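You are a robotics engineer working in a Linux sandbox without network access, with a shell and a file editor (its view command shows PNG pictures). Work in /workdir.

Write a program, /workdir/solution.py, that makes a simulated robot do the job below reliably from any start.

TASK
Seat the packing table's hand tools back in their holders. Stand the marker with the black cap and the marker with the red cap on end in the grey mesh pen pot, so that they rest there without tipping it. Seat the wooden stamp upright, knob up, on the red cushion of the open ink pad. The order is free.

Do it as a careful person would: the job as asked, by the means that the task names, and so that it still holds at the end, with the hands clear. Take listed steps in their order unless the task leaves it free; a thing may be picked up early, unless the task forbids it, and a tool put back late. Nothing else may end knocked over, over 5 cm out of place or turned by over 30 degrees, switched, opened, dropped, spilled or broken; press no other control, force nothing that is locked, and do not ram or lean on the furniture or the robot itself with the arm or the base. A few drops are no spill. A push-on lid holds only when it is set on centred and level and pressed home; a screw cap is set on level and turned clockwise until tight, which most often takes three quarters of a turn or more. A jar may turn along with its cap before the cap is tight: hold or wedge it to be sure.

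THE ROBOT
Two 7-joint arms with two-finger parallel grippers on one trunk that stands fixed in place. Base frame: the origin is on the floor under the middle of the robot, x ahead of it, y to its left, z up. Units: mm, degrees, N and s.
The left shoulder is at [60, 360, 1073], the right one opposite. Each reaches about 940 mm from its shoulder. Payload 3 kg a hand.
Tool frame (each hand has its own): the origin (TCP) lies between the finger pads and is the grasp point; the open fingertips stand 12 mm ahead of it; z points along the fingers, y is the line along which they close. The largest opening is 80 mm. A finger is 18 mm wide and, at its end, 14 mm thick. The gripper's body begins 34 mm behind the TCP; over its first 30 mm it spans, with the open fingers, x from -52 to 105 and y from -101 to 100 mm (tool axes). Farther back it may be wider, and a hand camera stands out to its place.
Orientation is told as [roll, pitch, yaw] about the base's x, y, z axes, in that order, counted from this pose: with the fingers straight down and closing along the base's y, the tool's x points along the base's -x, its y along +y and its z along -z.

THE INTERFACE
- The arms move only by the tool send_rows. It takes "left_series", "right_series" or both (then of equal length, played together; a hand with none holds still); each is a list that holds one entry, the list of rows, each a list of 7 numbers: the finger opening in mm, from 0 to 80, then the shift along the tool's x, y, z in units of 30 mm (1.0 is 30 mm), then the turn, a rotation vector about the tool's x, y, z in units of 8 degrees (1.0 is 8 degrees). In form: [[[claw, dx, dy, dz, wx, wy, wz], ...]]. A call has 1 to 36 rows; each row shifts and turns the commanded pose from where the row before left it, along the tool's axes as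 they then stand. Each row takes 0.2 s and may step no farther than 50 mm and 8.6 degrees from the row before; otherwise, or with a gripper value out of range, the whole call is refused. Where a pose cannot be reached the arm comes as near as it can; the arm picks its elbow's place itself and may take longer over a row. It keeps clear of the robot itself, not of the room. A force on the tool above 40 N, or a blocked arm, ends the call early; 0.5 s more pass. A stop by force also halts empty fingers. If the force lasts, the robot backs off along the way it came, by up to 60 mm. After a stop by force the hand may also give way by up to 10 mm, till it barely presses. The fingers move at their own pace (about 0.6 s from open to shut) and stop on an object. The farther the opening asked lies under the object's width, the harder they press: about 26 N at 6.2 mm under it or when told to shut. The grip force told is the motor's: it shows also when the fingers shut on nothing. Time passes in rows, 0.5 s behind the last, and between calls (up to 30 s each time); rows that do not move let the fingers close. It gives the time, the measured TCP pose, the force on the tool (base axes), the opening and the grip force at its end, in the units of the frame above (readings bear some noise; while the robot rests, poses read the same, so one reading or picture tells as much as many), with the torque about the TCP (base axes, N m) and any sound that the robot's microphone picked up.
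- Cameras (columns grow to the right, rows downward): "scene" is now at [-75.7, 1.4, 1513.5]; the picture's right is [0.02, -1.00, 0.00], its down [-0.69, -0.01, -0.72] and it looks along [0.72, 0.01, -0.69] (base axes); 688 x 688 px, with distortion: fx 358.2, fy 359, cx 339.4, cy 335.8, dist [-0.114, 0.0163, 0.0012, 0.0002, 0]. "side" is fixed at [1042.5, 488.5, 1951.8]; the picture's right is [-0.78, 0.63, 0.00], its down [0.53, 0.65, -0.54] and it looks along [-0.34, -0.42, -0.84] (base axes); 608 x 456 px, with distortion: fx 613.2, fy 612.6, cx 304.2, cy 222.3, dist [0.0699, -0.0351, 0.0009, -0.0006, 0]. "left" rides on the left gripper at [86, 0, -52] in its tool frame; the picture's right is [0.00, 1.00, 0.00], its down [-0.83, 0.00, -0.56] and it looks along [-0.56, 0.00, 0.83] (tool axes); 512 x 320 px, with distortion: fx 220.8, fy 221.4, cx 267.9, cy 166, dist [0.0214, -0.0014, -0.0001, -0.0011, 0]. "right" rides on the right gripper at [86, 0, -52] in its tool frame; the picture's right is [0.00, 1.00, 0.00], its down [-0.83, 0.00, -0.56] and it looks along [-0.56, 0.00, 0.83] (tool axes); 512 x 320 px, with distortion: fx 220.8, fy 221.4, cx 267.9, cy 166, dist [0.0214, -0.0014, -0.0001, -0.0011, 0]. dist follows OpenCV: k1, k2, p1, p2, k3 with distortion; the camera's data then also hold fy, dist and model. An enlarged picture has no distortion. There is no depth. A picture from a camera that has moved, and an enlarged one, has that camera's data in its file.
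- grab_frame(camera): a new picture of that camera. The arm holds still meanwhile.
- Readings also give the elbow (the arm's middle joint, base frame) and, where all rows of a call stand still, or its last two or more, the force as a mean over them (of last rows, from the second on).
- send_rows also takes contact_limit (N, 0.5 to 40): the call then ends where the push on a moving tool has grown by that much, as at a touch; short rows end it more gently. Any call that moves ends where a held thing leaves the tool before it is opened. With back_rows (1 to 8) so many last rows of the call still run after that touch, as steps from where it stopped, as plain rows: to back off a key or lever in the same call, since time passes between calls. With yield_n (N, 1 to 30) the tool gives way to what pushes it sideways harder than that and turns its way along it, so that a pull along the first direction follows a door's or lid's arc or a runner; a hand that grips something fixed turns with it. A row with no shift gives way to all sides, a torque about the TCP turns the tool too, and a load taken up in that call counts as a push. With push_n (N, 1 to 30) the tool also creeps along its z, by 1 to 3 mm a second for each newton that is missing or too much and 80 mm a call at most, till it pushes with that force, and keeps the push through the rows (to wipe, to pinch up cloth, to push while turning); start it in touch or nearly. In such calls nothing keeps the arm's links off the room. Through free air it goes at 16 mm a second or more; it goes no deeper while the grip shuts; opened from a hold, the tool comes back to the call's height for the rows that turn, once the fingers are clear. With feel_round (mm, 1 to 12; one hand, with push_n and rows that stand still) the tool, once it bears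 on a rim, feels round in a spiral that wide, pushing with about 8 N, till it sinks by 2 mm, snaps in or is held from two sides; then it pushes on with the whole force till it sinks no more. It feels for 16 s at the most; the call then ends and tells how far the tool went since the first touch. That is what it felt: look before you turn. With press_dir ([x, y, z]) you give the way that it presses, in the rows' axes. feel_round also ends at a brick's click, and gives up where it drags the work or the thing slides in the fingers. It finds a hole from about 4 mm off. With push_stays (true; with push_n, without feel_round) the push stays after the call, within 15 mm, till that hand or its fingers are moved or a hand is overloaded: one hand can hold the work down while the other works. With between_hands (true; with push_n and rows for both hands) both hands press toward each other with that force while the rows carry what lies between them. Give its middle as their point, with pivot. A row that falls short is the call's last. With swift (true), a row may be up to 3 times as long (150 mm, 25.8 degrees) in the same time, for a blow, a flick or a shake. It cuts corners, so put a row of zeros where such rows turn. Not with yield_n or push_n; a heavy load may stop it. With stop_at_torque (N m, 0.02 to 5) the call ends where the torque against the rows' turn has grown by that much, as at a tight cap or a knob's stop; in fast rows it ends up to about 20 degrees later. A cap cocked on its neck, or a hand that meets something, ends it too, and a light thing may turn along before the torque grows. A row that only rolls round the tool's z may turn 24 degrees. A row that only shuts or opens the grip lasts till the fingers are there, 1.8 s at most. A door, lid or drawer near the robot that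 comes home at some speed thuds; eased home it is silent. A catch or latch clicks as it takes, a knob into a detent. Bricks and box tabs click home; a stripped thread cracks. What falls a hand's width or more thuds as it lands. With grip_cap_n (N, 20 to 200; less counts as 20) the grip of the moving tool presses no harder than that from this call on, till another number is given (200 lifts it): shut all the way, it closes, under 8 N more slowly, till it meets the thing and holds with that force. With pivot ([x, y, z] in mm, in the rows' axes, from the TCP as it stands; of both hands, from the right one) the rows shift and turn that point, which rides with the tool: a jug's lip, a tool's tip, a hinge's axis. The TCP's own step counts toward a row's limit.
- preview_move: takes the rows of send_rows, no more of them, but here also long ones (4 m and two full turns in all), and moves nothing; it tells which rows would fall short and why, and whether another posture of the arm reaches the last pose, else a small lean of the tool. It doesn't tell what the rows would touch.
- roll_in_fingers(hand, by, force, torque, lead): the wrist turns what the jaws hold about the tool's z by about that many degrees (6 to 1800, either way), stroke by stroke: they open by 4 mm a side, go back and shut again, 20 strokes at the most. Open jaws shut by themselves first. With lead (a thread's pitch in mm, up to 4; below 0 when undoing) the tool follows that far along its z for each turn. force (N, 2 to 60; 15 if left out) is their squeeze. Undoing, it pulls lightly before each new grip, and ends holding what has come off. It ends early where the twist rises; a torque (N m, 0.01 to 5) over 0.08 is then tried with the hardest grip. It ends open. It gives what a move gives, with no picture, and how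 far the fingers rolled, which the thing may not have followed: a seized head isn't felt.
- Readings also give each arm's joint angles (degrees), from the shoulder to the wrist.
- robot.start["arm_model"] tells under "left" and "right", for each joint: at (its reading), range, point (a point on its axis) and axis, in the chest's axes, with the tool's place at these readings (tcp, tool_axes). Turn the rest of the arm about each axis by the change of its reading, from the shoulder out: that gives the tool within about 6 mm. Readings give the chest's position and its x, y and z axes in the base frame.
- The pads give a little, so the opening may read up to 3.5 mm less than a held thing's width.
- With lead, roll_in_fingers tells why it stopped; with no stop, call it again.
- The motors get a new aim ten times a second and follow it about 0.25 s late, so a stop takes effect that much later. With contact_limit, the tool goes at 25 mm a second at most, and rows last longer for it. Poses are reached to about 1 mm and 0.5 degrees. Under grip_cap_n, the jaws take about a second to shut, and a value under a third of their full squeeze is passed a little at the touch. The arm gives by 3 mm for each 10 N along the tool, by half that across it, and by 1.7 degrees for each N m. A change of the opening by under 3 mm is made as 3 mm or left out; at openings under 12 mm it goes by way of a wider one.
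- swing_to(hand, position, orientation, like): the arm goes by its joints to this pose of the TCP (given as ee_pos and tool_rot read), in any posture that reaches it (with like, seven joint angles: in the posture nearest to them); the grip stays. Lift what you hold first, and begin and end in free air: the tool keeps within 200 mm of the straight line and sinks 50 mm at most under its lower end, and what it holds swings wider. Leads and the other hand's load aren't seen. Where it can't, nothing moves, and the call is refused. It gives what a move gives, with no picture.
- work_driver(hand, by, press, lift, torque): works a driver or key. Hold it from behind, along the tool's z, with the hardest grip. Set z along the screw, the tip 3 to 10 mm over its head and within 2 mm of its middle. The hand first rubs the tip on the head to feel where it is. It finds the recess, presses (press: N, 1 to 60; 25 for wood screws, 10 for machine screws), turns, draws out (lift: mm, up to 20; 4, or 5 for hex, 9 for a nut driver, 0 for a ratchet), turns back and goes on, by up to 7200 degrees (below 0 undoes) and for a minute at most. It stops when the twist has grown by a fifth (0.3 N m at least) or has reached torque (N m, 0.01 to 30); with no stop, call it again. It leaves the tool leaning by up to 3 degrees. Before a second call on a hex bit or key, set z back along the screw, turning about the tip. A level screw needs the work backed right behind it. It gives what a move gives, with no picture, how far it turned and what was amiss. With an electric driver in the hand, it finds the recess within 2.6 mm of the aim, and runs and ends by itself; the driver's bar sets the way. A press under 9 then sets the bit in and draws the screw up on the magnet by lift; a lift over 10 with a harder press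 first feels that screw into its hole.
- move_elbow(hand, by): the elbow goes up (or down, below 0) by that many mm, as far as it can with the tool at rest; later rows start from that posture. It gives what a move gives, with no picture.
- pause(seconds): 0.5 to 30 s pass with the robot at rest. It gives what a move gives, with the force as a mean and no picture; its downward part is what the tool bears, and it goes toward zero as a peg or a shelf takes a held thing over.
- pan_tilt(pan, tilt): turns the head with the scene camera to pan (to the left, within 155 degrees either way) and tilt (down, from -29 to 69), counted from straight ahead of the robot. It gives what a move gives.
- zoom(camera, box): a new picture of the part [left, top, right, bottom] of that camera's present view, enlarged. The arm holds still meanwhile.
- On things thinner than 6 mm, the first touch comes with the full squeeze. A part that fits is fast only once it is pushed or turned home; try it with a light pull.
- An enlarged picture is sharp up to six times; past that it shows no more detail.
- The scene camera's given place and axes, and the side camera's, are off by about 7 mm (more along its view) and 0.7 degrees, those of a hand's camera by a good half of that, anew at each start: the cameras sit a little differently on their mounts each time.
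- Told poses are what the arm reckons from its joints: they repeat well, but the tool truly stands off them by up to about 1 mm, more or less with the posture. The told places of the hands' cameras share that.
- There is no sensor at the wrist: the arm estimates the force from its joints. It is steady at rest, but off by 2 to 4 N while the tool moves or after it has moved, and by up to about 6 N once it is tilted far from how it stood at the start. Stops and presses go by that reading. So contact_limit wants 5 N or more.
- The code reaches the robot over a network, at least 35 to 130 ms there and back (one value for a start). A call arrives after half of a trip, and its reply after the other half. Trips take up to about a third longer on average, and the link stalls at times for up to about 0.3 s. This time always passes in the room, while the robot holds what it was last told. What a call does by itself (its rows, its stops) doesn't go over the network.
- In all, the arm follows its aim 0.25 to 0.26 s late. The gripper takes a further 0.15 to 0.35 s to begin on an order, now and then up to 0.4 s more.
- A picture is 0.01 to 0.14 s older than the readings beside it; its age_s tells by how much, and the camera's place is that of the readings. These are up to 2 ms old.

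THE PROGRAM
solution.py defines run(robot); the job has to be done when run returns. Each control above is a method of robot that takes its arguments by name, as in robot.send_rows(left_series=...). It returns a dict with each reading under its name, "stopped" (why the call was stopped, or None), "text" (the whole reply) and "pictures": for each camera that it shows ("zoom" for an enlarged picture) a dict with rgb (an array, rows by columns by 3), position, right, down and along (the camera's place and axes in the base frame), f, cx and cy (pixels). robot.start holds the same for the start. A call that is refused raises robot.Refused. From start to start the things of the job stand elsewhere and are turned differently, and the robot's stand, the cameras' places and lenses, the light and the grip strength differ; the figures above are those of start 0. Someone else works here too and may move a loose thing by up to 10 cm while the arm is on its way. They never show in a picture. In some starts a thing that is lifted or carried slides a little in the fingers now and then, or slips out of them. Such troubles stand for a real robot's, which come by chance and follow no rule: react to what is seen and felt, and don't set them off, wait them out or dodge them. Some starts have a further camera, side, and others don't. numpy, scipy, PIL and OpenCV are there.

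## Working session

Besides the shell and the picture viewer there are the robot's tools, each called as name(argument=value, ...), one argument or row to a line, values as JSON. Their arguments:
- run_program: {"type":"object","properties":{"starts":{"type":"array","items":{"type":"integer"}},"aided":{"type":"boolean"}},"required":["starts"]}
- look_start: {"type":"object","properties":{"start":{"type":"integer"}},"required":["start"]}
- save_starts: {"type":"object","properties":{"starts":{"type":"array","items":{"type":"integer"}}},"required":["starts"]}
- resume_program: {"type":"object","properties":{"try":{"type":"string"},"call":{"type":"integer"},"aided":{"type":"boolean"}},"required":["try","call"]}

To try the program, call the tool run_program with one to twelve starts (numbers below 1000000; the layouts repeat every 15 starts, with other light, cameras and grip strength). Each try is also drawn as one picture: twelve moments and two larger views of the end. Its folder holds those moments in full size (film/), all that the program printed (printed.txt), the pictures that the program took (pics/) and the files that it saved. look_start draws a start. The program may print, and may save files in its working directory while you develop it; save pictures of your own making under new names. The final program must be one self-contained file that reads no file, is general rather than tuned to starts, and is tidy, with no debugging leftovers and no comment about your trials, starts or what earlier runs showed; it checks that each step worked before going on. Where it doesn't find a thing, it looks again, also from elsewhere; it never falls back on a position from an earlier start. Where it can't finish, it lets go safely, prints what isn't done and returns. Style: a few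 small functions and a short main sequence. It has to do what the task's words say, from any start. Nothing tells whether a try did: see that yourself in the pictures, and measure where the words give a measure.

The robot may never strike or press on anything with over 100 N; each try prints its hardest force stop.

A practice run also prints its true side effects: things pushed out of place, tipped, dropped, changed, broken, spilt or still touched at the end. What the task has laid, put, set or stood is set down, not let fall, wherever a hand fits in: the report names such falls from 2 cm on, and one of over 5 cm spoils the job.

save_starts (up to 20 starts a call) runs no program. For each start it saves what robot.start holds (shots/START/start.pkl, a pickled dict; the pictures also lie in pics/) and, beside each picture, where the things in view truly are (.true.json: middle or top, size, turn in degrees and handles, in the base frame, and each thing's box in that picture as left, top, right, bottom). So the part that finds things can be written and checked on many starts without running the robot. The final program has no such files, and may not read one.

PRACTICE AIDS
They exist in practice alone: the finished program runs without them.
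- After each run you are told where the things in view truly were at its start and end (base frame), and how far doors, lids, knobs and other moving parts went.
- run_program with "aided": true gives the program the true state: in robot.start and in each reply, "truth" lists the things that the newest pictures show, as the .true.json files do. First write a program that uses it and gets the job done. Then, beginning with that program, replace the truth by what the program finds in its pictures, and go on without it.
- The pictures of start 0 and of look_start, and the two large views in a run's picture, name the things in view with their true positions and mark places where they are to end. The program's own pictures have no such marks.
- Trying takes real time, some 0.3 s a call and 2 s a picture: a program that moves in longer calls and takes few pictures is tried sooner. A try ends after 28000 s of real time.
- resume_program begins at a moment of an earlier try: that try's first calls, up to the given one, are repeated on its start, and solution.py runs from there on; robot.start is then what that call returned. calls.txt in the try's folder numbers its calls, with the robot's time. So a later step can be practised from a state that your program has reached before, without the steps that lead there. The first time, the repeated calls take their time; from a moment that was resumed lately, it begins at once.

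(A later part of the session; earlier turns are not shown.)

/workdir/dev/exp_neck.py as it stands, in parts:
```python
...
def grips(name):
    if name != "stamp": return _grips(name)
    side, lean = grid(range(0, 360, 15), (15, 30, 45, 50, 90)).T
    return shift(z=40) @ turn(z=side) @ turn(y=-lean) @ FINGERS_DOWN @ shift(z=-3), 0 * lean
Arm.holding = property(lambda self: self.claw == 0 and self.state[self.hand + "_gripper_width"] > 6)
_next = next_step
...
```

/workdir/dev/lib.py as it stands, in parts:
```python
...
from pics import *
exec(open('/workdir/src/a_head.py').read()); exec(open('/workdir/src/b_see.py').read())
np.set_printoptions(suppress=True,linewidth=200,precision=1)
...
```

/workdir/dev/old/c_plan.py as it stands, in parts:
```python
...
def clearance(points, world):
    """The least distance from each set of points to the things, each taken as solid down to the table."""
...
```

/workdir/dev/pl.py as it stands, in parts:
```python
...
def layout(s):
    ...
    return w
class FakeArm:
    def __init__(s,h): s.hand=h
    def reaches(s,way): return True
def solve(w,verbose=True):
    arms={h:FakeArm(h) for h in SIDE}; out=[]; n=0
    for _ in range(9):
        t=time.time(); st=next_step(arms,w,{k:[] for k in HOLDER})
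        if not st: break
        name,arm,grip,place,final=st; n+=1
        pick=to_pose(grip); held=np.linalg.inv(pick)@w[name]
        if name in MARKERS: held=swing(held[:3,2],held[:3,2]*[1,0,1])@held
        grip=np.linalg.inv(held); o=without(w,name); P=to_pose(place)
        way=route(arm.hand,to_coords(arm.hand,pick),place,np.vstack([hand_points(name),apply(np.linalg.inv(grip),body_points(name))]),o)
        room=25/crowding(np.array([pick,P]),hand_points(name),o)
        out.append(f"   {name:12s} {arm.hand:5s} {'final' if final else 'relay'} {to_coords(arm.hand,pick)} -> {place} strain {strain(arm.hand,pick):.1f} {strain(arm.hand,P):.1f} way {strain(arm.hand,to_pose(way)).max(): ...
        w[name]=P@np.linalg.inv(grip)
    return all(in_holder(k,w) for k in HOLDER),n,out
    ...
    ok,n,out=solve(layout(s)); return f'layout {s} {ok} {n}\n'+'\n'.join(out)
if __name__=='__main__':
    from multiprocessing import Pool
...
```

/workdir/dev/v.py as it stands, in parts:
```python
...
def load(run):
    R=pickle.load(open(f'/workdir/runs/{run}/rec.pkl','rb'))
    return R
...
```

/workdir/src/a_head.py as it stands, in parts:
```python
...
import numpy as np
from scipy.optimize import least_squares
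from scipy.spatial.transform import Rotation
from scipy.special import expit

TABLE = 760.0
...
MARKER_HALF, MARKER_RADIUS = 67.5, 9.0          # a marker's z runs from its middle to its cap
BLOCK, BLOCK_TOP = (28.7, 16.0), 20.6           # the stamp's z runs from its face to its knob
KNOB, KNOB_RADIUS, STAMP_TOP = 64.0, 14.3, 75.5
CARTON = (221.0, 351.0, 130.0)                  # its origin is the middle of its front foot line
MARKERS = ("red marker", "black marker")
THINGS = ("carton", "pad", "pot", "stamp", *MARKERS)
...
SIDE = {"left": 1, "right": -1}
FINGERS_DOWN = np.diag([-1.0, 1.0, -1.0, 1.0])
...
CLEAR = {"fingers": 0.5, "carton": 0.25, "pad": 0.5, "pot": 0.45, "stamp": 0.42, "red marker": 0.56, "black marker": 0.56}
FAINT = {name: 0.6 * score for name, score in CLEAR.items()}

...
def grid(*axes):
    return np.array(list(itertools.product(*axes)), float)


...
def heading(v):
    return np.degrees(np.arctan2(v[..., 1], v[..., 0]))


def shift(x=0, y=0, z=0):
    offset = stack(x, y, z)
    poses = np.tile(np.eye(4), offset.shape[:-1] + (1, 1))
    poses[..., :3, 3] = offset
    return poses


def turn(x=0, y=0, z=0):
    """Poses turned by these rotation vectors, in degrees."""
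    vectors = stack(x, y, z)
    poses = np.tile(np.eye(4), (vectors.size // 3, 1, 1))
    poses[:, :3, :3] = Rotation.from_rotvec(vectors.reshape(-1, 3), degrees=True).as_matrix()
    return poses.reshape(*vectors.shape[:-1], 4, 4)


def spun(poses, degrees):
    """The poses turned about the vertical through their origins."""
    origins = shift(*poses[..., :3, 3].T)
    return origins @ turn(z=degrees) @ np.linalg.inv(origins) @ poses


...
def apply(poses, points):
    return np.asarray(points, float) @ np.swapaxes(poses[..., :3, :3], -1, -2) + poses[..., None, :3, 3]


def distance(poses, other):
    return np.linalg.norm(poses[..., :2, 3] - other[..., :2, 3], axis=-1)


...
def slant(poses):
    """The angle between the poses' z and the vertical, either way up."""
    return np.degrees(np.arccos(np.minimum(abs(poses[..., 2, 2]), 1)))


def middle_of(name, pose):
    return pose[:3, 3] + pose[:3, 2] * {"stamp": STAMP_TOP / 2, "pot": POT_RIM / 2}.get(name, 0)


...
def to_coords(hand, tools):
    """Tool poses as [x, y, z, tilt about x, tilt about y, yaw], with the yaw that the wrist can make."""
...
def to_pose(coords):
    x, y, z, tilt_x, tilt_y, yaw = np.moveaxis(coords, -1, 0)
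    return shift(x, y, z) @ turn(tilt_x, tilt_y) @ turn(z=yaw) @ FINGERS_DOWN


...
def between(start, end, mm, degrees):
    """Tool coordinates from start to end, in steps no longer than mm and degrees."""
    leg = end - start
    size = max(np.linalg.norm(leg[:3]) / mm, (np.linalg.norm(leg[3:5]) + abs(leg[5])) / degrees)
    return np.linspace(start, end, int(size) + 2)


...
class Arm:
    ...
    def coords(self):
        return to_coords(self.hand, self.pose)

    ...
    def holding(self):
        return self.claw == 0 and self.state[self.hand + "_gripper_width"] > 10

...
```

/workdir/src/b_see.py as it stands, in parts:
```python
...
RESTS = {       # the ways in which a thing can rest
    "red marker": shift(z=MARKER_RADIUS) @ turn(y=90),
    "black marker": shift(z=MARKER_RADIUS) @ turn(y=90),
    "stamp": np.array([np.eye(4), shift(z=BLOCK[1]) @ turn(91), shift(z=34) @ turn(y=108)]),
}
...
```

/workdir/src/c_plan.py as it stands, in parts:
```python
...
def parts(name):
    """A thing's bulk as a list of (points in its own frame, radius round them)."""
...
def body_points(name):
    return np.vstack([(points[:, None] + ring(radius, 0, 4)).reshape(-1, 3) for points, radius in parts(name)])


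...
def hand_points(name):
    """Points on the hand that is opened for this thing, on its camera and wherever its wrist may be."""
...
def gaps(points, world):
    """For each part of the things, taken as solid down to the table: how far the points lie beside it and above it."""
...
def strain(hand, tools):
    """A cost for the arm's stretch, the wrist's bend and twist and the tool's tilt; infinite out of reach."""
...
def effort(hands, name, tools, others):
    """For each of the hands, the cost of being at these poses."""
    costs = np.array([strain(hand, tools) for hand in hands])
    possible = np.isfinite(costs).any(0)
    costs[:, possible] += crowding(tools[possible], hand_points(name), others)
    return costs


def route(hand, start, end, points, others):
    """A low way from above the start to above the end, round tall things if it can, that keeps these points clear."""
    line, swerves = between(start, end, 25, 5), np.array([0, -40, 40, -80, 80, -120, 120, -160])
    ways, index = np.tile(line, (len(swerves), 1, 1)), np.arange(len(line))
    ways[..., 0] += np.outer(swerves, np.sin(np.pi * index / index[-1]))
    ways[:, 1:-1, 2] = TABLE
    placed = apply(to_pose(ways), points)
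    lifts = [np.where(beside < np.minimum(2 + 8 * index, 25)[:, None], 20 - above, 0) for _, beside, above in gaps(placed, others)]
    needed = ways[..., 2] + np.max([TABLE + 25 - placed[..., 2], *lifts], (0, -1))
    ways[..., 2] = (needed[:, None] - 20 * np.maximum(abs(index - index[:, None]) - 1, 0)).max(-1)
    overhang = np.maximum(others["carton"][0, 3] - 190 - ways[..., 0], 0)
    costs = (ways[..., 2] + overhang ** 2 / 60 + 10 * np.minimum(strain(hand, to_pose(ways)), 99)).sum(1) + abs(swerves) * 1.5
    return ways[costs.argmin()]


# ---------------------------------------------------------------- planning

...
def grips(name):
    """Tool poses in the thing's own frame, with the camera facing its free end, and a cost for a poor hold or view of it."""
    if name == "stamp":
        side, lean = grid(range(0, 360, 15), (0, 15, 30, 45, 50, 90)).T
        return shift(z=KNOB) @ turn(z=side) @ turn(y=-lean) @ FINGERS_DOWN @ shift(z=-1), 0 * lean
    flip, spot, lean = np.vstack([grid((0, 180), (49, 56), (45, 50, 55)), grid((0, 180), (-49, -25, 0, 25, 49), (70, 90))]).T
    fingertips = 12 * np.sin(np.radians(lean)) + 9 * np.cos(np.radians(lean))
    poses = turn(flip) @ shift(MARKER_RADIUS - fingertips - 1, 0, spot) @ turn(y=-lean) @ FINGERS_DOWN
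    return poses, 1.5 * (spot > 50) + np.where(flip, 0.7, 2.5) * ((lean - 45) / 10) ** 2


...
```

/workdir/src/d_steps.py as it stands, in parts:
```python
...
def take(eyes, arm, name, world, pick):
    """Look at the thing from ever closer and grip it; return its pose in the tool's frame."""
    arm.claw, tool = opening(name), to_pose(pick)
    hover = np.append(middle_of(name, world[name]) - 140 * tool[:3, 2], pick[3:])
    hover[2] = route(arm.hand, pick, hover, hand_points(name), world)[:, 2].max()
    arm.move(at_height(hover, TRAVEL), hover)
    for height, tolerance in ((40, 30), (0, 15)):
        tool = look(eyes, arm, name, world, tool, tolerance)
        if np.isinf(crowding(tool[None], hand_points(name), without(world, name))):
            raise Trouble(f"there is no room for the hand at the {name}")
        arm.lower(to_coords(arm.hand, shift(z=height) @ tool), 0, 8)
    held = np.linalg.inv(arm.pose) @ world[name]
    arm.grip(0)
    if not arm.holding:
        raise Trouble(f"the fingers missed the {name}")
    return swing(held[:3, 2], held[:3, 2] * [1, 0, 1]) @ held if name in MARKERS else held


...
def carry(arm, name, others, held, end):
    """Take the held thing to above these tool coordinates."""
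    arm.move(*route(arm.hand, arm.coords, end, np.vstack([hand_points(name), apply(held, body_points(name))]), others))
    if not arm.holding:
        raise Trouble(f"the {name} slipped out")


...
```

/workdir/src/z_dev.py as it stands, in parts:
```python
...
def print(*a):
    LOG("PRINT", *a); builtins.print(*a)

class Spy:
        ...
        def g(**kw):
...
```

```bash
cd /workdir && cp -r src dev/old/src_013 && python - <<'E'
def edit(p,pairs):
    s=open(p).read()
    for old,new in pairs:
        if isinstance(old,tuple): old=s[s.index(old[0]):s.index(old[1])]
        assert s.count(old)==1,old
        s=s.replace(old,new)
    open(p,'w').write(s)
edit('src/a_head.py',[
("from scipy.spatial.transform import Rotation\n","from scipy.sparse import coo_array\nfrom scipy.sparse.csgraph import dijkstra\nfrom scipy.spatial import KDTree\nfrom scipy.spatial.transform import Rotation\n"),
("KNOB, KNOB_RADIUS, STAMP_TOP = 64.0, 14.3, 75.5\n","NECK, KNOB, KNOB_RADIUS, STAMP_TOP = 40.0, 64.0, 14.3, 75.5\n"),
('''MARKERS = ("red''','''STRIP = 285.0                                   # the table reaches this far in front of the carton
MARKERS = ("red'''),
("0.6 * score","0.7 * score"),
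('''_gripper_width"] > 10''','''_gripper_width"] > 7'''),
])
edit('src/c_plan.py',[
(("def route(","# ---------------------------------------------------------------- planning"),'''def clearance(coords, points, others, margin):
    """The lowest heights for a tool at these coordinates that keep these points off the table and the things."""
    placed = apply(to_pose(coords), points)
    lifts = [np.where(beside < margin, 20 - above, -np.inf) for _, beside, above in gaps(placed, others)]
    return coords[:, 2] + functools.reduce(np.maximum, lifts, TABLE + 25 - placed[..., 2]).max(-1)


def hazard(middles, others):
    """A cost for how likely a thing that drops from these points is to leave the table or to land in a corner."""
    height, to_edge = middles[:, 2] - TABLE, middles[:, 0] - others["carton"][0, 3] + STRIP
    room, scatter = np.min([beside for _, beside, _ in gaps(middles, others)], 0), 12 + height / 4
    return expit(-to_edge / scatter) + expit((40 - room) / scatter) / 4 + (height / 300) ** 2


def route(hand, name, others, held, start, end):
    """The way from above the start to above the end on which a drop of the held thing would do the least harm."""
    attitudes = between(start, end, np.inf, 13.9)[:, 3:]
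    x, y, turned = goal = *np.round((end - start)[:2] / 24).astype(int), len(attitudes) - 1
    cells = grid(range(min(x, 0) - 5, max(x, 0) + 6), range(min(y, 0) - 5, max(y, 0) + 6), range(turned + 1))
    first, last = (abs(cells - cell).sum(1).argmin() for cell in (0, goal))
    nodes = np.column_stack([start[:2] + 24 * cells[:, :2], np.zeros(len(cells)), attitudes[cells[:, 2].astype(int)]])
    nodes[last] = end
    points = np.vstack([hand_points(name), apply(held, body_points(name))])
    nodes[:, 2] = clearance(nodes, points, others, np.minimum(2 + 10 * abs(cells).max(1, keepdims=True), 25))
    tools = to_pose(nodes)
    costs = hazard(middle_of(name, tools @ held), others) + np.minimum(strain(hand, tools), 999) / 50
    a, b = KDTree(cells).query_pairs(1, np.inf, output_type="ndarray").T
    lengths = np.linalg.norm((nodes[a] - nodes[b]) / [35, 35, 35, 7, 7, 7], axis=1) + 0.1
    _, onward = dijkstra(coo_array((lengths * (costs[a] + costs[b]), (a, b))).tocsr(), False, last, True)
    path = [first]
    while path[-1] != last:
        path.append(onward[path[-1]])
    way = nodes[path]
    way[:, 2] = maximum_filter1d(way[:, 2], 3)
    return way


'''),
('''        side, lean = grid(range(0, 360, 15), (0, 15, 30, 45, 50, 90)).T
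        return shift(z=KNOB) @ turn(z=side) @ turn(y=-lean) @ FINGERS_DOWN @ shift(z=-1), 0 * lean
''','''        side, lean = grid(range(0, 360, 15), (15, 30, 45, 50, 90)).T
        return shift(z=NECK) @ turn(z=side) @ turn(y=-lean) @ FINGERS_DOWN @ shift(z=-3), 0 * lean
'''),
])
edit('src/a_head.py',[("from scipy.optimize","from scipy.ndimage import maximum_filter1d\nfrom scipy.optimize"),
("return pose[:3, 3] + pose[:3, 2] *","return poses[..., :3, 3] + poses[..., :3, 2] *"),("def middle_of(name, pose):","def middle_of(name, poses):")])
edit('src/d_steps.py',[
("hover[2] = route(arm.hand, pick, hover, hand_points(name), world)[:, 2].max()","hover[2] = max(hover[2], *clearance(between(pick, hover, 20, 5), hand_points(name), world, 15))"),
("route(arm.hand, arm.coords, end, np.vstack([hand_points(name), apply(held, body_points(name))]), others)","route(arm.hand, name, others, held, arm.coords, end)"),
])
edit('dev/pl.py',[("route(arm.hand,to_coords(arm.hand,pick),place,np.vstack([hand_points(name),apply(np.linalg.inv(grip),body_points(name))]),o)","route(arm.hand,name,o,held,to_coords(arm.hand,pick),place); WAYS.append((name,dict(o),held,way,to_coords(arm.hand,pick)))"),
("class FakeArm:","WAYS=[]\nclass FakeArm:")])
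E
cat > dev/ways.py <<'E'
from pl import *
def pix(p): return (int((450-p[1])*0.62),int((980-p[0])*0.62))
ims=[]
for s in eval(sys.argv[1]):
    WAYS.clear(); t=time.time(); ok,n,out=solve(layout(s)); print('layout',s,ok,n,round(time.time()-t)); print('\n'.join(out))
    im=np.full((300,640,3),255,np.uint8); w=layout(s); c=w['carton']
    cv2.line(im,pix((c[0,3]-285,500)),pix((c[0,3]-285,-600)),(0,0,0),1)
    for name,pose in w.items():
        for pts,r in parts(name):
            P=apply(pose,pts); h=cv2.convexHull(np.array([pix(p) for p in P],np.int32))
            cv2.polylines(im,[h],True,(190,190,190),max(1,int(2*r*0.62)))
    for name,o,held,way,st in WAYS:
        T=to_pose(way)@held
        for P in T:
            m=middle_of(name,P); hh=np.clip((m[2]-TABLE-30)/150,0,1); col=(int(255*(1-hh)),0,int(255*hh))
            if name in MARKERS: a,b=apply(P,[[0,0,-67],[0,0,67]]); cv2.line(im,pix(a),pix(b),col,1)
            cv2.circle(im,pix(m),3,col if name in MARKERS else (0,150,col[2]),-1)
    cv2.putText(im,str(s),(5,20),0,.7,(0,0,0)); ims.append(im)
while len(ims)%3: ims.append(ims[0]*0)
cv2.imwrite('a.png',np.vstack([np.hstack(ims[i:i+3]) for i in range(0,len(ims),3)]))
E
cd dev && python ways.py 'range(15)' | cut -c1-175
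```

```text
Traceback (most recent call last):
  File "/workdir/dev/ways.py", line 5, in <module>
    WAYS.clear(); t=time.time(); ok,n,out=solve(layout(s)); print('layout',s,ok,n,round(time.time()-t)); print('\n'.join(out))
                                          ~~~~~^^^^^^^^^^^
  File "/workdir/dev/pl.py", line 31, in solve
    way=route(arm.hand,name,o,held,to_coords(arm.hand,pick),place); WAYS.append((name,dict(o),held,way,to_coords(arm.hand,pick)))
  File "c_plan", line 111, in route
  File "scipy/sparse/csgraph/_shortest_path.pyx", line 608, in scipy.sparse.csgraph._shortest_path.dijkstra
ValueError: compressed-sparse graph must be shape (N, N)
```

```bash
cd /workdir && python - <<'E'
p='src/c_plan.py'; s=open(p).read()
s=s.replace('''    _, onward = dijkstra(coo_array((lengths * (costs[a] + costs[b]), (a, b))).tocsr(), False, last, True)
''','''    graph = csr_matrix((lengths * (costs[a] + costs[b]), (a, b)), (len(cells), len(cells)))
    _, onward = dijkstra(graph, directed=False, indices=last, return_predecessors=True)
''')
open(p,'w').write(s)
E
sed -i 's/from scipy.sparse import coo_array/from scipy.sparse import csr_matrix/' src/a_head.py; cd dev && python ways.py 'range(15)' | cut -c1-175 | sed 's/  */ /g'
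```

```text
layout 0 True 3 4
 stamp right final [ 782. -481. 803. 2. -30. 3.] -> [673. 252. 817. 25. -16. 58.] strain 0.1 1.7 way 1.6 room [55. 43.] edge 34 z 79/99 t=1.9
 black marker right final [ 639. -111. 776. 43. 12. -75.] -> [740. 60. 880. -23. -39. -30.] strain 1.7 0.5 way 1.7 room [36. 15.] edge 83 z 137/227 t=1.1
 red marker right final [ 690. -230. 776. -10. -39. 165.] -> [707. 55. 880. 13. -48. 15.] strain 0.6 0.8 way 0.8 room [60. 15.] edge 110 z 134/270 t=1.4
layout 1 True 4 7
 black marker left final [ 706. 169. 776. 9. -44. -169.] -> [863. 58. 880. -23. -39. -30.] strain 0.5 0.5 way 0.5 room [20. 15.] edge 76 z 122/227 t=1.2
 stamp right relay [ 837. -307. 803. -3. -30. -5.] -> [740. -40. 803. -0. -30. -0.] strain 0.1 0.1 way 0.1 room [50. 59.] edge 135 z 66/66 t=1.9
 stamp left final [740. -40. 803. -0. -15. -0.] -> [693. 279. 817. 2. -15. 9.] strain 0.1 0.0 way 0.0 room [56. 60.] edge 86 z 69/73 t=1.8
 red marker left final [ 674. -129. 776. -20. -40. -207.] -> [830. 57. 880. -12. -43. -15.] strain 0.8 0.5 way 0.6 room [60. 15.] edge 68 z 127/271 t=1.7
layout 2 True 4 8
 stamp right relay [ 649. -442. 803. 15. 1. 93.] -> [691. -81. 803. 15. -0. 90.] strain 0.0 0.0 way 0.0 room [60. 60.] edge 93 z 73/80 t=2.2
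 stamp left final [690. -80. 803. 4. -14. 15.] -> [688. 281. 817. -15. 2. -99.] strain 0.0 0.0 way 0.0 room [56. 60.] edge 86 z 75/83 t=2.4
 black marker right final [618. 115. 776. -32. -24. 126.] -> [796. 47. 880. 43. -25. 60.] strain 1.1 0.8 way 0.9 room [30. 16.] edge 38 z 105/227 t=1.7
 red marker right final [ 666. -234. 776. -25. -37. 146.] -> [760. 51. 880. 12. -43. 15.] strain 0.5 0.5 way 0.5 room [60. 15.] edge 86 z 128/270 t=1.7
layout 3 True 3 5
 black marker right final [607. 63. 776. -9. -44. 168.] -> [686. -24. 880. 39. 22. 120.] strain 0.5 0.5 way 0.9 room [22. 15.] edge 27 z 139/228 t=1.3
 stamp right final [ 801. -443. 803. 15. -26. 30.] -> [674. 225. 817. 4. -30. 7.] strain 0.1 1.5 way 1.6 room [21. 59.] edge 101 z 91/149 t=2.5
 red marker right final [ 608. -342. 776. 45. -6. -98.] -> [644. -16. 880. -12. -43. -15.] strain 1.8 0.5 way 1.8 room [60. 15.] edge 52 z 135/270 t=1.5
layout 4 True 4 8
 stamp right relay [ 573. -352. 803. -12. -8. -56.] -> [676. -39. 803. -11. -11. -45.] strain 0.0 0.0 way 0.0 room [60. 60.] edge 67 z 79/85 t=2.2
 stamp left final [ 677. -39. 803. -14. 4. -105.] -> [ 708. 267. 817. -10. 11. -140.] strain 0.0 0.0 way 0.0 room [60. 57.] edge 147 z 69/73 t=2.3
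 red marker left final [ 553. -158. 776. 2. -45. -178.] -> [ 755. -175. 880. -32. -32. -45.] strain 0.5 1.2 way 0.9 room [60. 15.] edge 47 z 127/227 t=1.4
 black marker left final [ 571. 59. 776. 43. -15. -109.] -> [ 726. -178. 880. -12. -43. -15.] strain 0.5 0.6 way 0.5 room [60. 12.] edge 65 z 128/270 t=1.8
layout 5 True 4 9
 black marker right final [678. 155. 776. -7. -44. 171.] -> [ 686. -294. 880. 32. 32. 135.] strain 0.5 0.5 way 1.2 room [17. 15.] edge 100 z 109/227 t=1.6
 stamp right final [ 595. -447. 803. 29. -7. 77.] -> [618. 245. 817. 17. -25. 35.] strain 0.1 0.1 way 0.1 room [46. 59.] edge 17 z 78/99 t=4.0
 red marker right relay [ 740. -392. 773. 0. -0. -4.] -> [719. -64. 773. 0. 0. -30.] strain 0.0 0.0 way 0.0 room [ 7. 60.] edge 186 z 124/176 t=1.3
 red marker right final [635. -16. 776. -22. -39. 150.] -> [ 645. -278. 880. -23. -39. -30.] strain 0.5 0.5 way 0.5 room [60. 14.] edge 105 z 133/270 t=1.7
layout 6 True 3 4
 stamp right final [ 764. -525. 803. 3. -30. 6.] -> [653. 218. 817. 18. -24. 37.] strain 0.1 0.1 way 0.1 room [60. 59.] edge 88 z 72/80 t=1.2
 red marker right final [ 645. -102. 776. 14. -32. 203.] -> [ 791. -248. 880. 39. -39. 45.] strain 3.5 1.1 way 2.9 room [59. 16.] edge 89 z 130/227 t=1.3
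 black marker right final [707. -7. 776. 26. -30. 221.] -> [ 761. -225. 880. -13. -48. -15.] strain 2.3 0.8 way 1.9 room [59. 15.] edge 127 z 112/270 t=1.6
layout 7 True 3 4
 stamp right final [ 647. -385. 803. 16. -25. 33.] -> [660. 278. 817. 20. -22. 42.] strain 0.1 2.0 way 1.9 room [60. 59.] edge 67 z 73/80 t=1.4
 red marker left final [ 608. -208. 776. 23. -39. -150.] -> [ 802. -135. 880. -23. -39. -30.] strain 1.9 1.8 way 1.7 room [60. 15.] edge 28 z 129/227 t=1.2
 black marker left final [ 718. 19. 776. 20. -40. -154.] -> [ 774. -136. 880. -12. -43. -15.] strain 0.5 1.0 way 0.8 room [31. 12.] edge 114 z 124/271 t=1.3
layout 8 True 5 6
 stamp right relay [ 807. -443. 803. -2. -30. -4.] -> [654. -80. 803. -8. -29. -15.] strain 0.1 0.1 way 0.1 room [30. 37.] edge 107 z 72/89 t=1.3
 stamp left final [654. -80. 803. 7. -13. 30.] -> [735. 255. 817. -9. -12. -35.] strain 0.0 0.0 way 0.0 room [42. 60.] edge 98 z 73/79 t=1.4
 black marker left relay [607. 120. 773. 0. -0. -82.] -> [642. 80. 773. 0. 0. 0.] strain 0.0 0.0 way 0.0 room [60. 56.] edge 51 z 39/39 t=0.8
 black marker right final [642. 80. 776. 0. -45. 180.] -> [787. -38. 880. 43. -12. 75.] strain 0.5 0.5 way 1.4 room [60. 15.] edge 38 z 127/227 t=1.2
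 red marker right final [ 595. -150. 776. -16. -42. 159.] -> [750. -33. 880. 12. -43. 15.] strain 0.5 0.5 way 1.1 room [60. 15.] edge 39 z 126/270 t=1.5
layout 9 True 4 6
 stamp right final [ 764. -483. 803. 16. -25. 33.] -> [686. 235. 817. 21. -21. 45.] strain 0.1 1.5 way 1.7 room [60. 47.] edge 136 z 91/133 t=2.0
 black marker right relay [ 682. -121. 773. 0. -0. 115.] -> [ 716. -160. 773. 0. -0. 180.] strain 0.0 0.0 way 0.0 room [60. 39.] edge 126 z 39/39 t=1.1
 black marker left final [ 642. -160. 776. -0. -45. -180.] -> [ 648. 47. 880. -32. 32. -135.] strain 0.5 0.5 way 1.0 room [42. 15.] edge 86 z 139/227 t=1.4
 red marker right final [ 661. -261. 776. -39. -22. 119.] -> [604. 42. 880. -0. -45. 0.] strain 0.5 0.5 way 0.5 room [41. 15.] edge 57 z 140/270 t=1.7
layout 10 True 4 7
 black marker right final [706. 80. 776. -15. -43. 161.] -> [800. -43. 880. 43. -12. 75.] strain 0.5 0.5 way 1.4 room [27. 15.] edge 126 z 138/227 t=1.2
 stamp left final [ 618. -252. 803. -20. -23. -41.] -> [702. 224. 817. 20. -23. 41.] strain 0.2 0.1 way 0.1 room [60. 59.] edge 62 z 69/73 t=3.0
 red marker right relay [ 735. -294. 773. 0. -0. 89.] -> [ 705. -228. 773. -0. -0. 150.] strain 0.0 0.0 way 0.0 room [21. 56.] edge 131 z 39/39 t=1.0
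 red marker right final [ 685. -216. 776. -23. -39. 150.] -> [763. -38. 880. 12. -43. 15.] strain 0.5 0.5 way 0.6 room [56. 15.] edge 105 z 126/270 t=1.4
layout 11 True 5 7
 stamp right relay [ 759. -424. 803. -9. -29. -17.] -> [726. 120. 803. 0. -30. 0.] strain 0.1 0.5 way 1.1 room [35. 31.] edge 179 z 97/133 t=1.5
 stamp left final [727. 121. 803. -14. -4. -75.] -> [664. 278. 817. -8. -13. -31.] strain 0.0 0.0 way 0.0 room [51. 60.] edge 99 z 70/73 t=1.5
 black marker right final [617. 55. 776. -17. -42. 158.] -> [701. -81. 880. 39. 22. 120.] strain 0.5 0.5 way 1.8 room [27. 15.] edge 61 z 141/227 t=1.1
 red marker right relay [ 700. -260. 773. 0. -0. 105.] -> [ 606. -240. 773. 0. -0. 180.] strain 0.0 0.0 way 0.0 room [53. 31.] edge 48 z 39/39 t=1.1
 red marker left final [ 606. -240. 776. 0. -45. -180.] -> [659. -73. 880. -12. -43. -15.] strain 0.6 0.5 way 2.1 room [59. 15.] edge 50 z 136/270 t=1.4
layout 12 True 4 8
 black marker left final [ 617. 121. 776. 31. -32. -136.] -> [799. 17. 880. -43. -12. -75.] strain 0.5 0.5 way 0.5 room [60. 15.] edge 61 z 136/227 t=1.3
 stamp right relay [ 704. -343. 803. 13. -8. 60.] -> [ 691. -121. 803. 14. -4. 75.] strain 0.0 0.0 way 0.0 room [60. 60.] edge 124 z 75/80 t=2.3
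 stamp left final [ 690. -120. 803. -0. -30. 0.] -> [727. 281. 817. 27. -14. 63.] strain 0.1 0.1 way 0.1 room [48. 59.] edge 86 z 69/73 t=2.7
 red marker left final [ 613. -215. 776. -2. -45. -182.] -> [762. 12. 880. -12. -43. -15.] strain 0.5 0.5 way 0.6 room [60. 15.] edge 57 z 126/270 t=1.8
layout 13 True 4 6
 stamp right relay [ 792. -438. 803. -2. -30. -3.] -> [ 690. -120. 803. 8. -29. 15.] strain 0.1 0.1 way 0.1 room [45. 60.] edge 140 z 72/80 t=1.7
 stamp left final [ 689. -120. 803. 0. -30. 0.] -> [766. 196. 817. 1. -30. 2.] strain 0.1 0.1 way 0.1 room [60. 55.] edge 109 z 77/80 t=1.6
 black marker left final [ 651. -6. 776. 37. -26. -125.] -> [809. 1. 880. -39. -23. -60.] strain 0.5 0.5 way 0.5 room [48. 15.] edge 71 z 141/227 t=1.1
 red marker left final [ 641. -264. 776. -1. -45. -181.] -> [773. -3. 880. -12. -43. -15.] strain 2.1 0.5 way 1.9 room [60. 15.] edge 61 z 127/270 t=1.7
layout 14 True 5 7
 stamp right relay [ 715. -444. 803. -13. -7. -61.] -> [740. -39. 803. -11. -11. -45.] strain 0.0 0.0 way 0.0 room [60. 51.] edge 85 z 74/80 t=1.8
 stamp left final [740. -39. 803. -11. -11. -45.] -> [746. 260. 817. 5. -14. 20.] strain 0.0 0.0 way 0.7 room [51. 60.] edge 134 z 76/81 t=1.9
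 red marker right relay [ 702. -348. 773. 0. -0. 28.] -> [ 699. -175. 773. 0. -0. -30.] strain 0.0 0.0 way 0.0 room [60. 45.] edge 72 z 39/39 t=0.8
 red marker right final [ 699. -175. 776. -23. -39. 150.] -> [ 865. -147. 880. 22. -39. 30.] strain 0.5 0.5 way 0.5 room [60. 15.] edge 69 z 124/227 t=1.0
 black marker right final [745. 52. 776. 14. -43. 198.] -> [ 832. -146. 880. 12. -43. 15.] strain 0.5 0.5 way 0.5 room [60. 15.] edge 91 z 129/270 t=1.4
```

View /workdir/dev/a.png

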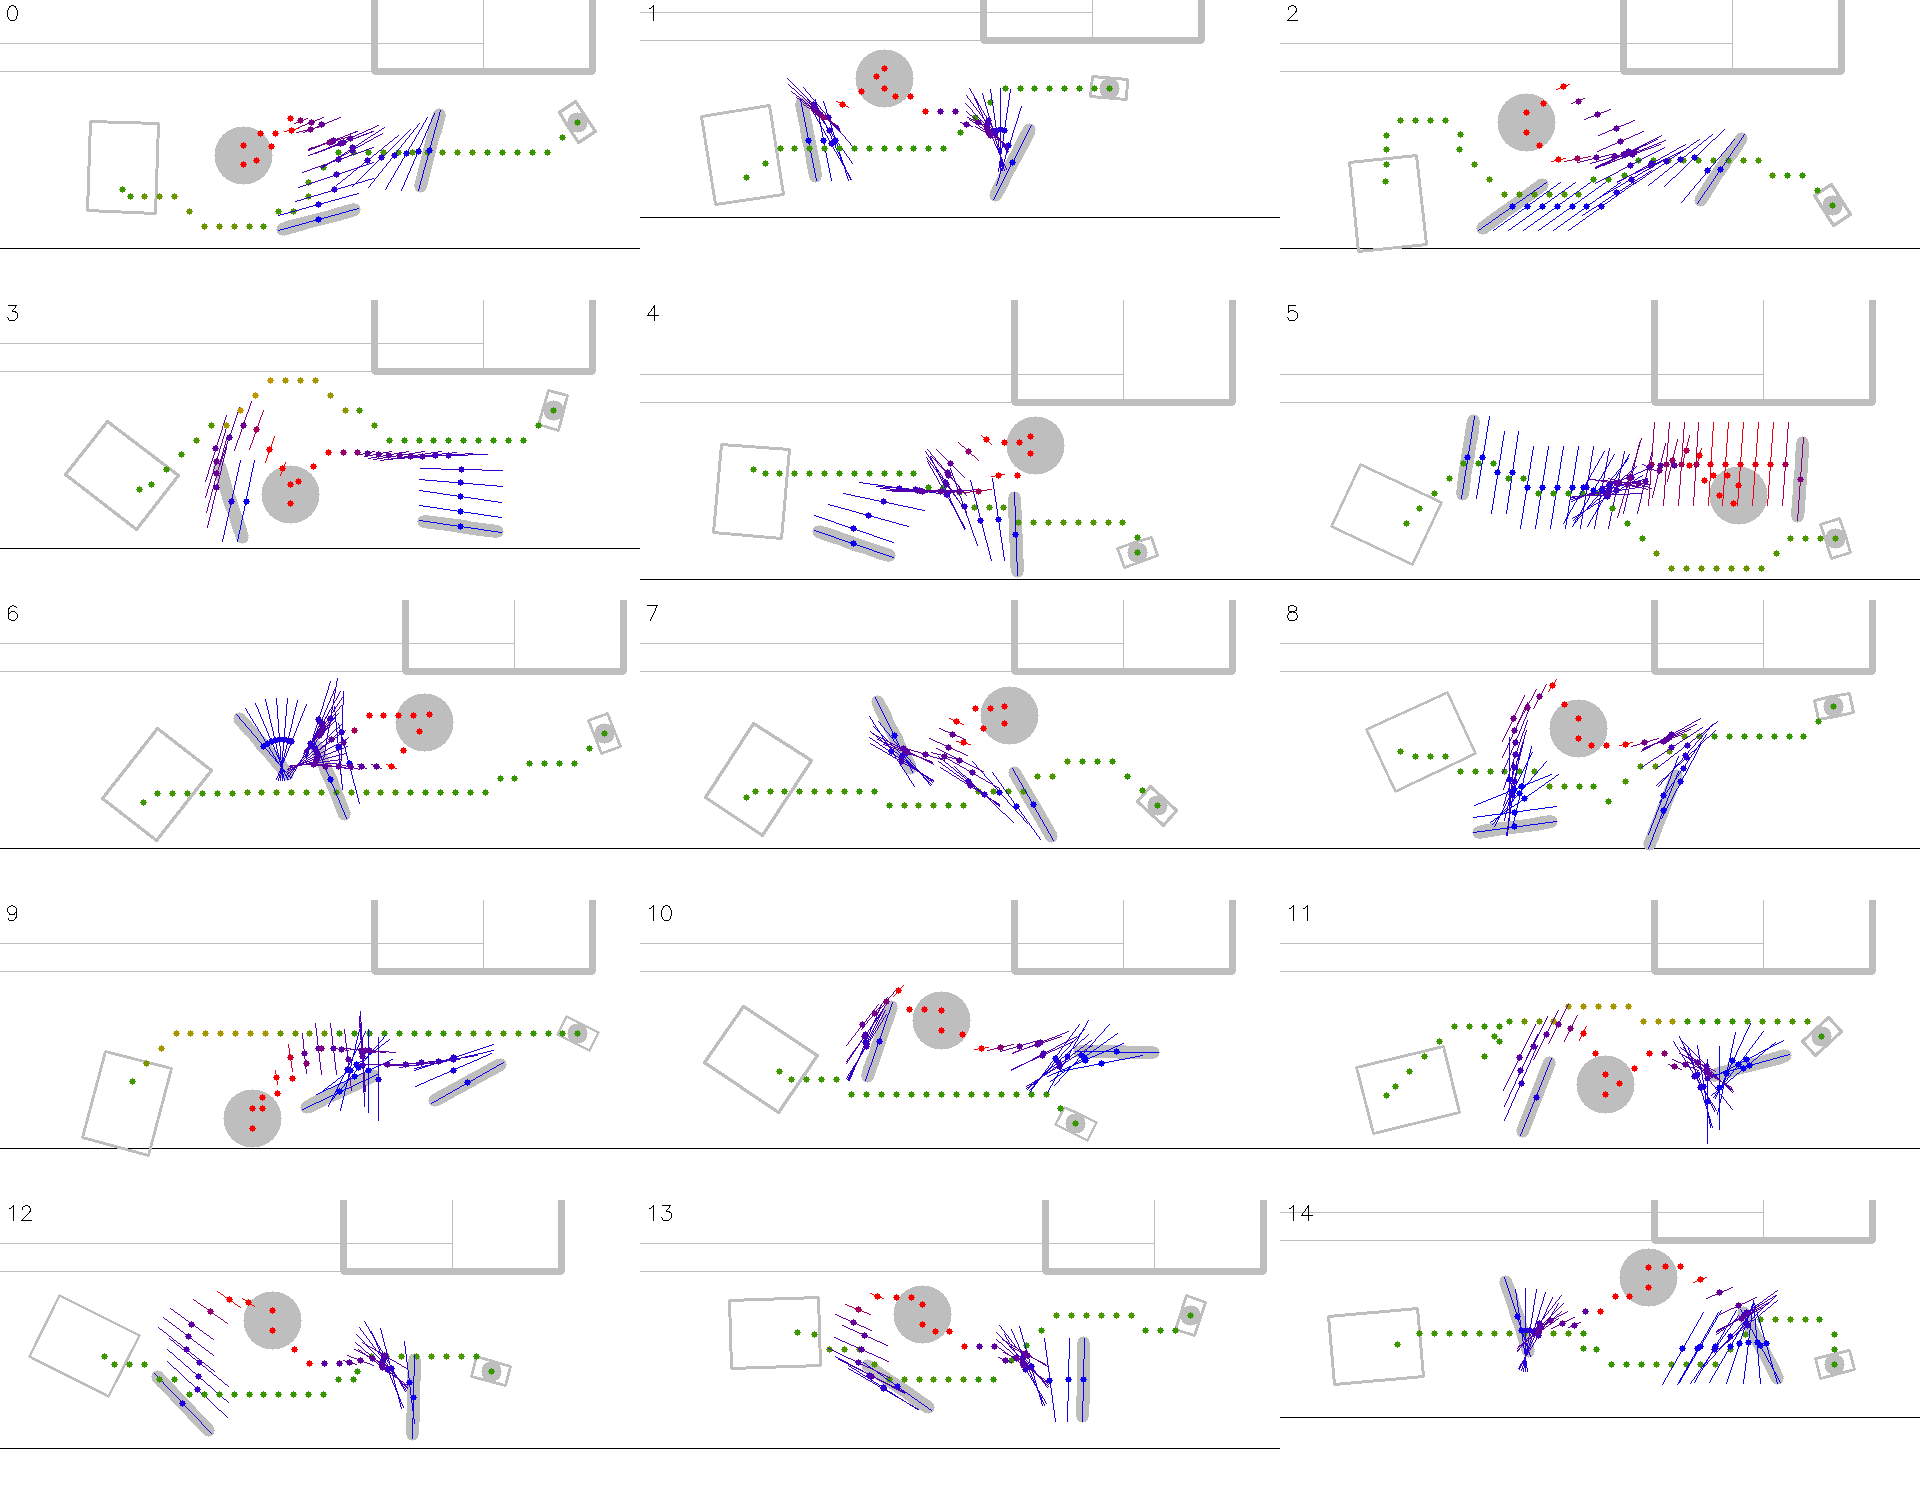

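```bash
cd /workdir && sed -i 's/np.minimum(2 + 10 \* abs(cells).max(1, keepdims=True), 25)/np.minimum(2 + 8 * abs(cells).max(1, keepdims=True), 16)/' src/c_plan.py && cat > dev/drops.py <<'E'
from pl import *
import pickle
def samples(s):
    WAYS.clear(); solve(layout(s)); rnd=np.random.default_rng(s); out=[]
    for name,o,held,way,st in WAYS:
        fine=np.vstack([between(a,b,8,1.6)[1:] for a,b in itertools.pairwise([st,*way])])
        for c in fine[rnd.integers(len(fine),size=40)]:
            P=to_pose(c)@held; m=middle_of(name,P); h=m[2]-TABLE; up=slant(P)<25
            if name in MARKERS and up and distance(P,o['pot'])<30: out.append((name,'pot',None,None,h)); continue
            for _ in range(50):
                if name in MARKERS:
                    sg=8+h*(0.38 if up else 0.17); yaw=rnd.uniform(0,360) if up else heading(P[:3,2])+rnd.normal(0,8+h/5); R=RESTS[name]
                else:
                    fall=h-38; tip=rnd.random()<fall/120; sg=(25 if tip else 4)+fall*.25; yaw=rnd.uniform(0,360); R=RESTS[name][int(tip)]
                xy=m[:2]+rnd.normal(0,sg,2); Q=shift(*xy,TABLE)@turn(z=yaw)@R; Q[:2,3]-=middle_of(name,Q)[:2]-xy
                pts=apply(Q,body_points(name)); g=[b.min() for n,b,a in gaps(pts,{k:v for k,v in o.items() if k in('pot','carton')})]
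                if g[0 if list(o).index('pot')<list(o).index('carton') else -1]>-6 and pts[:,0].max()<o['carton'][0,3]+5: break
            out.append((name,'off' if xy[0]<o['carton'][0,3]-STRIP+3 else 'table',Q,o,h))
    return out
def free(name,Q,o,holds,skews=(0,30,-30)):
    return np.isfinite(effort(SIDE,name,spun(Q@holds,np.array(skews)[:,None]),o)).any()
def judge(s):
    return [(n,k if k!='table' else ('ok' if free(n,Q,o,grips(n)[0]) else 'stuck'),Q,o,h) for n,k,Q,o,h in samples(s)]
if __name__=='__main__':
    from multiprocessing import Pool
    from collections import Counter
    with Pool(2) as P: R=sum(P.map(judge,range(15)),[])
    pickle.dump(R,open('drops.pkl','wb'))
    for kind in (['stamp'],MARKERS):
        c=Counter(k for n,k,*_ in R if n in kind); t=sum(c.values()); print(kind,{k:round(100*v/t,1) for k,v in c.items()})
E
cd dev && time python drops.py
```

```text
['stamp'] {'ok': 94.7, 'off': 0.3, 'stuck': 5.0}
('red marker', 'black marker') {'ok': 94.0, 'stuck': 2.8, 'pot': 2.6, 'off': 0.6}
real	1m0.377s
user	1m52.326s
sys	0m2.453s
```

```bash
cd /workdir/dev && cat > stuck.py <<'E'
from drops import *
R=[r for r in pickle.load(open('drops.pkl','rb')) if r[1]=='stuck']
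def sg(z,leans,back):
    side,lean=grid(range(0,360,15),leans).T
    return shift(z=z)@turn(z=side)@turn(y=-lean)@FINGERS_DOWN@shift(z=-back)
def mg(spots,leans,rolls=(0,)):
    flip,spot,lean,roll=grid((0,180),spots,leans,rolls).T
    ft=12*np.sin(np.radians(lean))+9*np.cos(np.radians(lean))
    return turn(flip)@shift(MARKER_RADIUS-ft-1,0,spot)@turn(y=-lean)@FINGERS_DOWN
S=[r for r in R if r[0]=='stamp']; M=[r for r in R if r[0]!='stamp']
print(len(S),len(M),'lying',sum(slant(r[2])>45 for r in S))
for lab,H,sk in [('neck+0,70',sg(40,(0,70,110),3),(0,30,-30)),('knob old',sg(64,(0,15,30,45,50,90),1),(0,30,-30)),('knob 0,45,90',sg(64,(0,45,90),1),(0,30,-30)),('knob 0,45,90 sk60',sg(64,(0,45,90),1),(0,30,-30,60,-60)),
   ('knob 0,30,60,90,120 sk60',sg(64,(0,30,60,90,120),1),(0,30,-30,60,-60)),('neck sk 60',grips('stamp')[0],(0,30,-30,45,-45,60,-60))]:
    print(lab,sum(free(n,Q,o,H,sk) for n,k,Q,o,h in S))
G=grips('red marker')[0]
for lab,H,sk in [('sk45',G,(0,15,-15,30,-30,45,-45)),('sk60',G,(0,15,-15,30,-30,45,-45,60,-60)),('more',mg((-60,-49,-25,0,25,49,60),(35,45,55,70,90)),(0,30,-30)),('more sk45',mg((-60,-49,-25,0,25,49,60),(35,45,55,70,90)),(0,15,-15,30,-30,45,-45)),('more sk60',mg((-60,-49,-25,0,25,49,60),(35,45,55,70,90)),(0,15,-15,30,-30,45,-45,60,-60))]:
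    print(lab,sum(free(n,Q,o,H,sk) for n,k,Q,o,h in M))
def pix(p,c): return (int((c[1]+200-p[1])*0.6),int((c[0]+200-p[0])*0.6))
ims=[]
for n,k,Q,o,h in S[:24]+M[:24]:
    im=np.full((220,240,3),255,np.uint8); c=Q[:3,3]
    for name,pose in {**o,n:Q}.items():
        for pts,r in parts(name):
            cv2.polylines(im,[cv2.convexHull(np.array([pix(p,c) for p in apply(pose,pts)],np.int32))],True,(0,0,255) if name==n else (150,150,150),max(1,int(2*r*0.6)))
    cv2.putText(im,f'h{h:.0f} x{c[0]:.0f}',(5,210),0,.5,(0,0,0)); cv2.rectangle(im,(0,0),(239,219),(0,0,0)); ims.append(im)
while len(ims)%8: ims.append(ims[0]*0)
cv2.imwrite('a.png',np.vstack([np.hstack(ims[i:i+8]) for i in range(0,len(ims),8)]))
E
python stuck.py
```

```text
46 40 lying 46
neck+0,70 14
knob old 10
knob 0,45,90 9
knob 0,45,90 sk60 19
knob 0,30,60,90,120 sk60 25
neck sk 60 11
sk45 13
sk60 21
more 9
more sk45 19
more sk60 26
```

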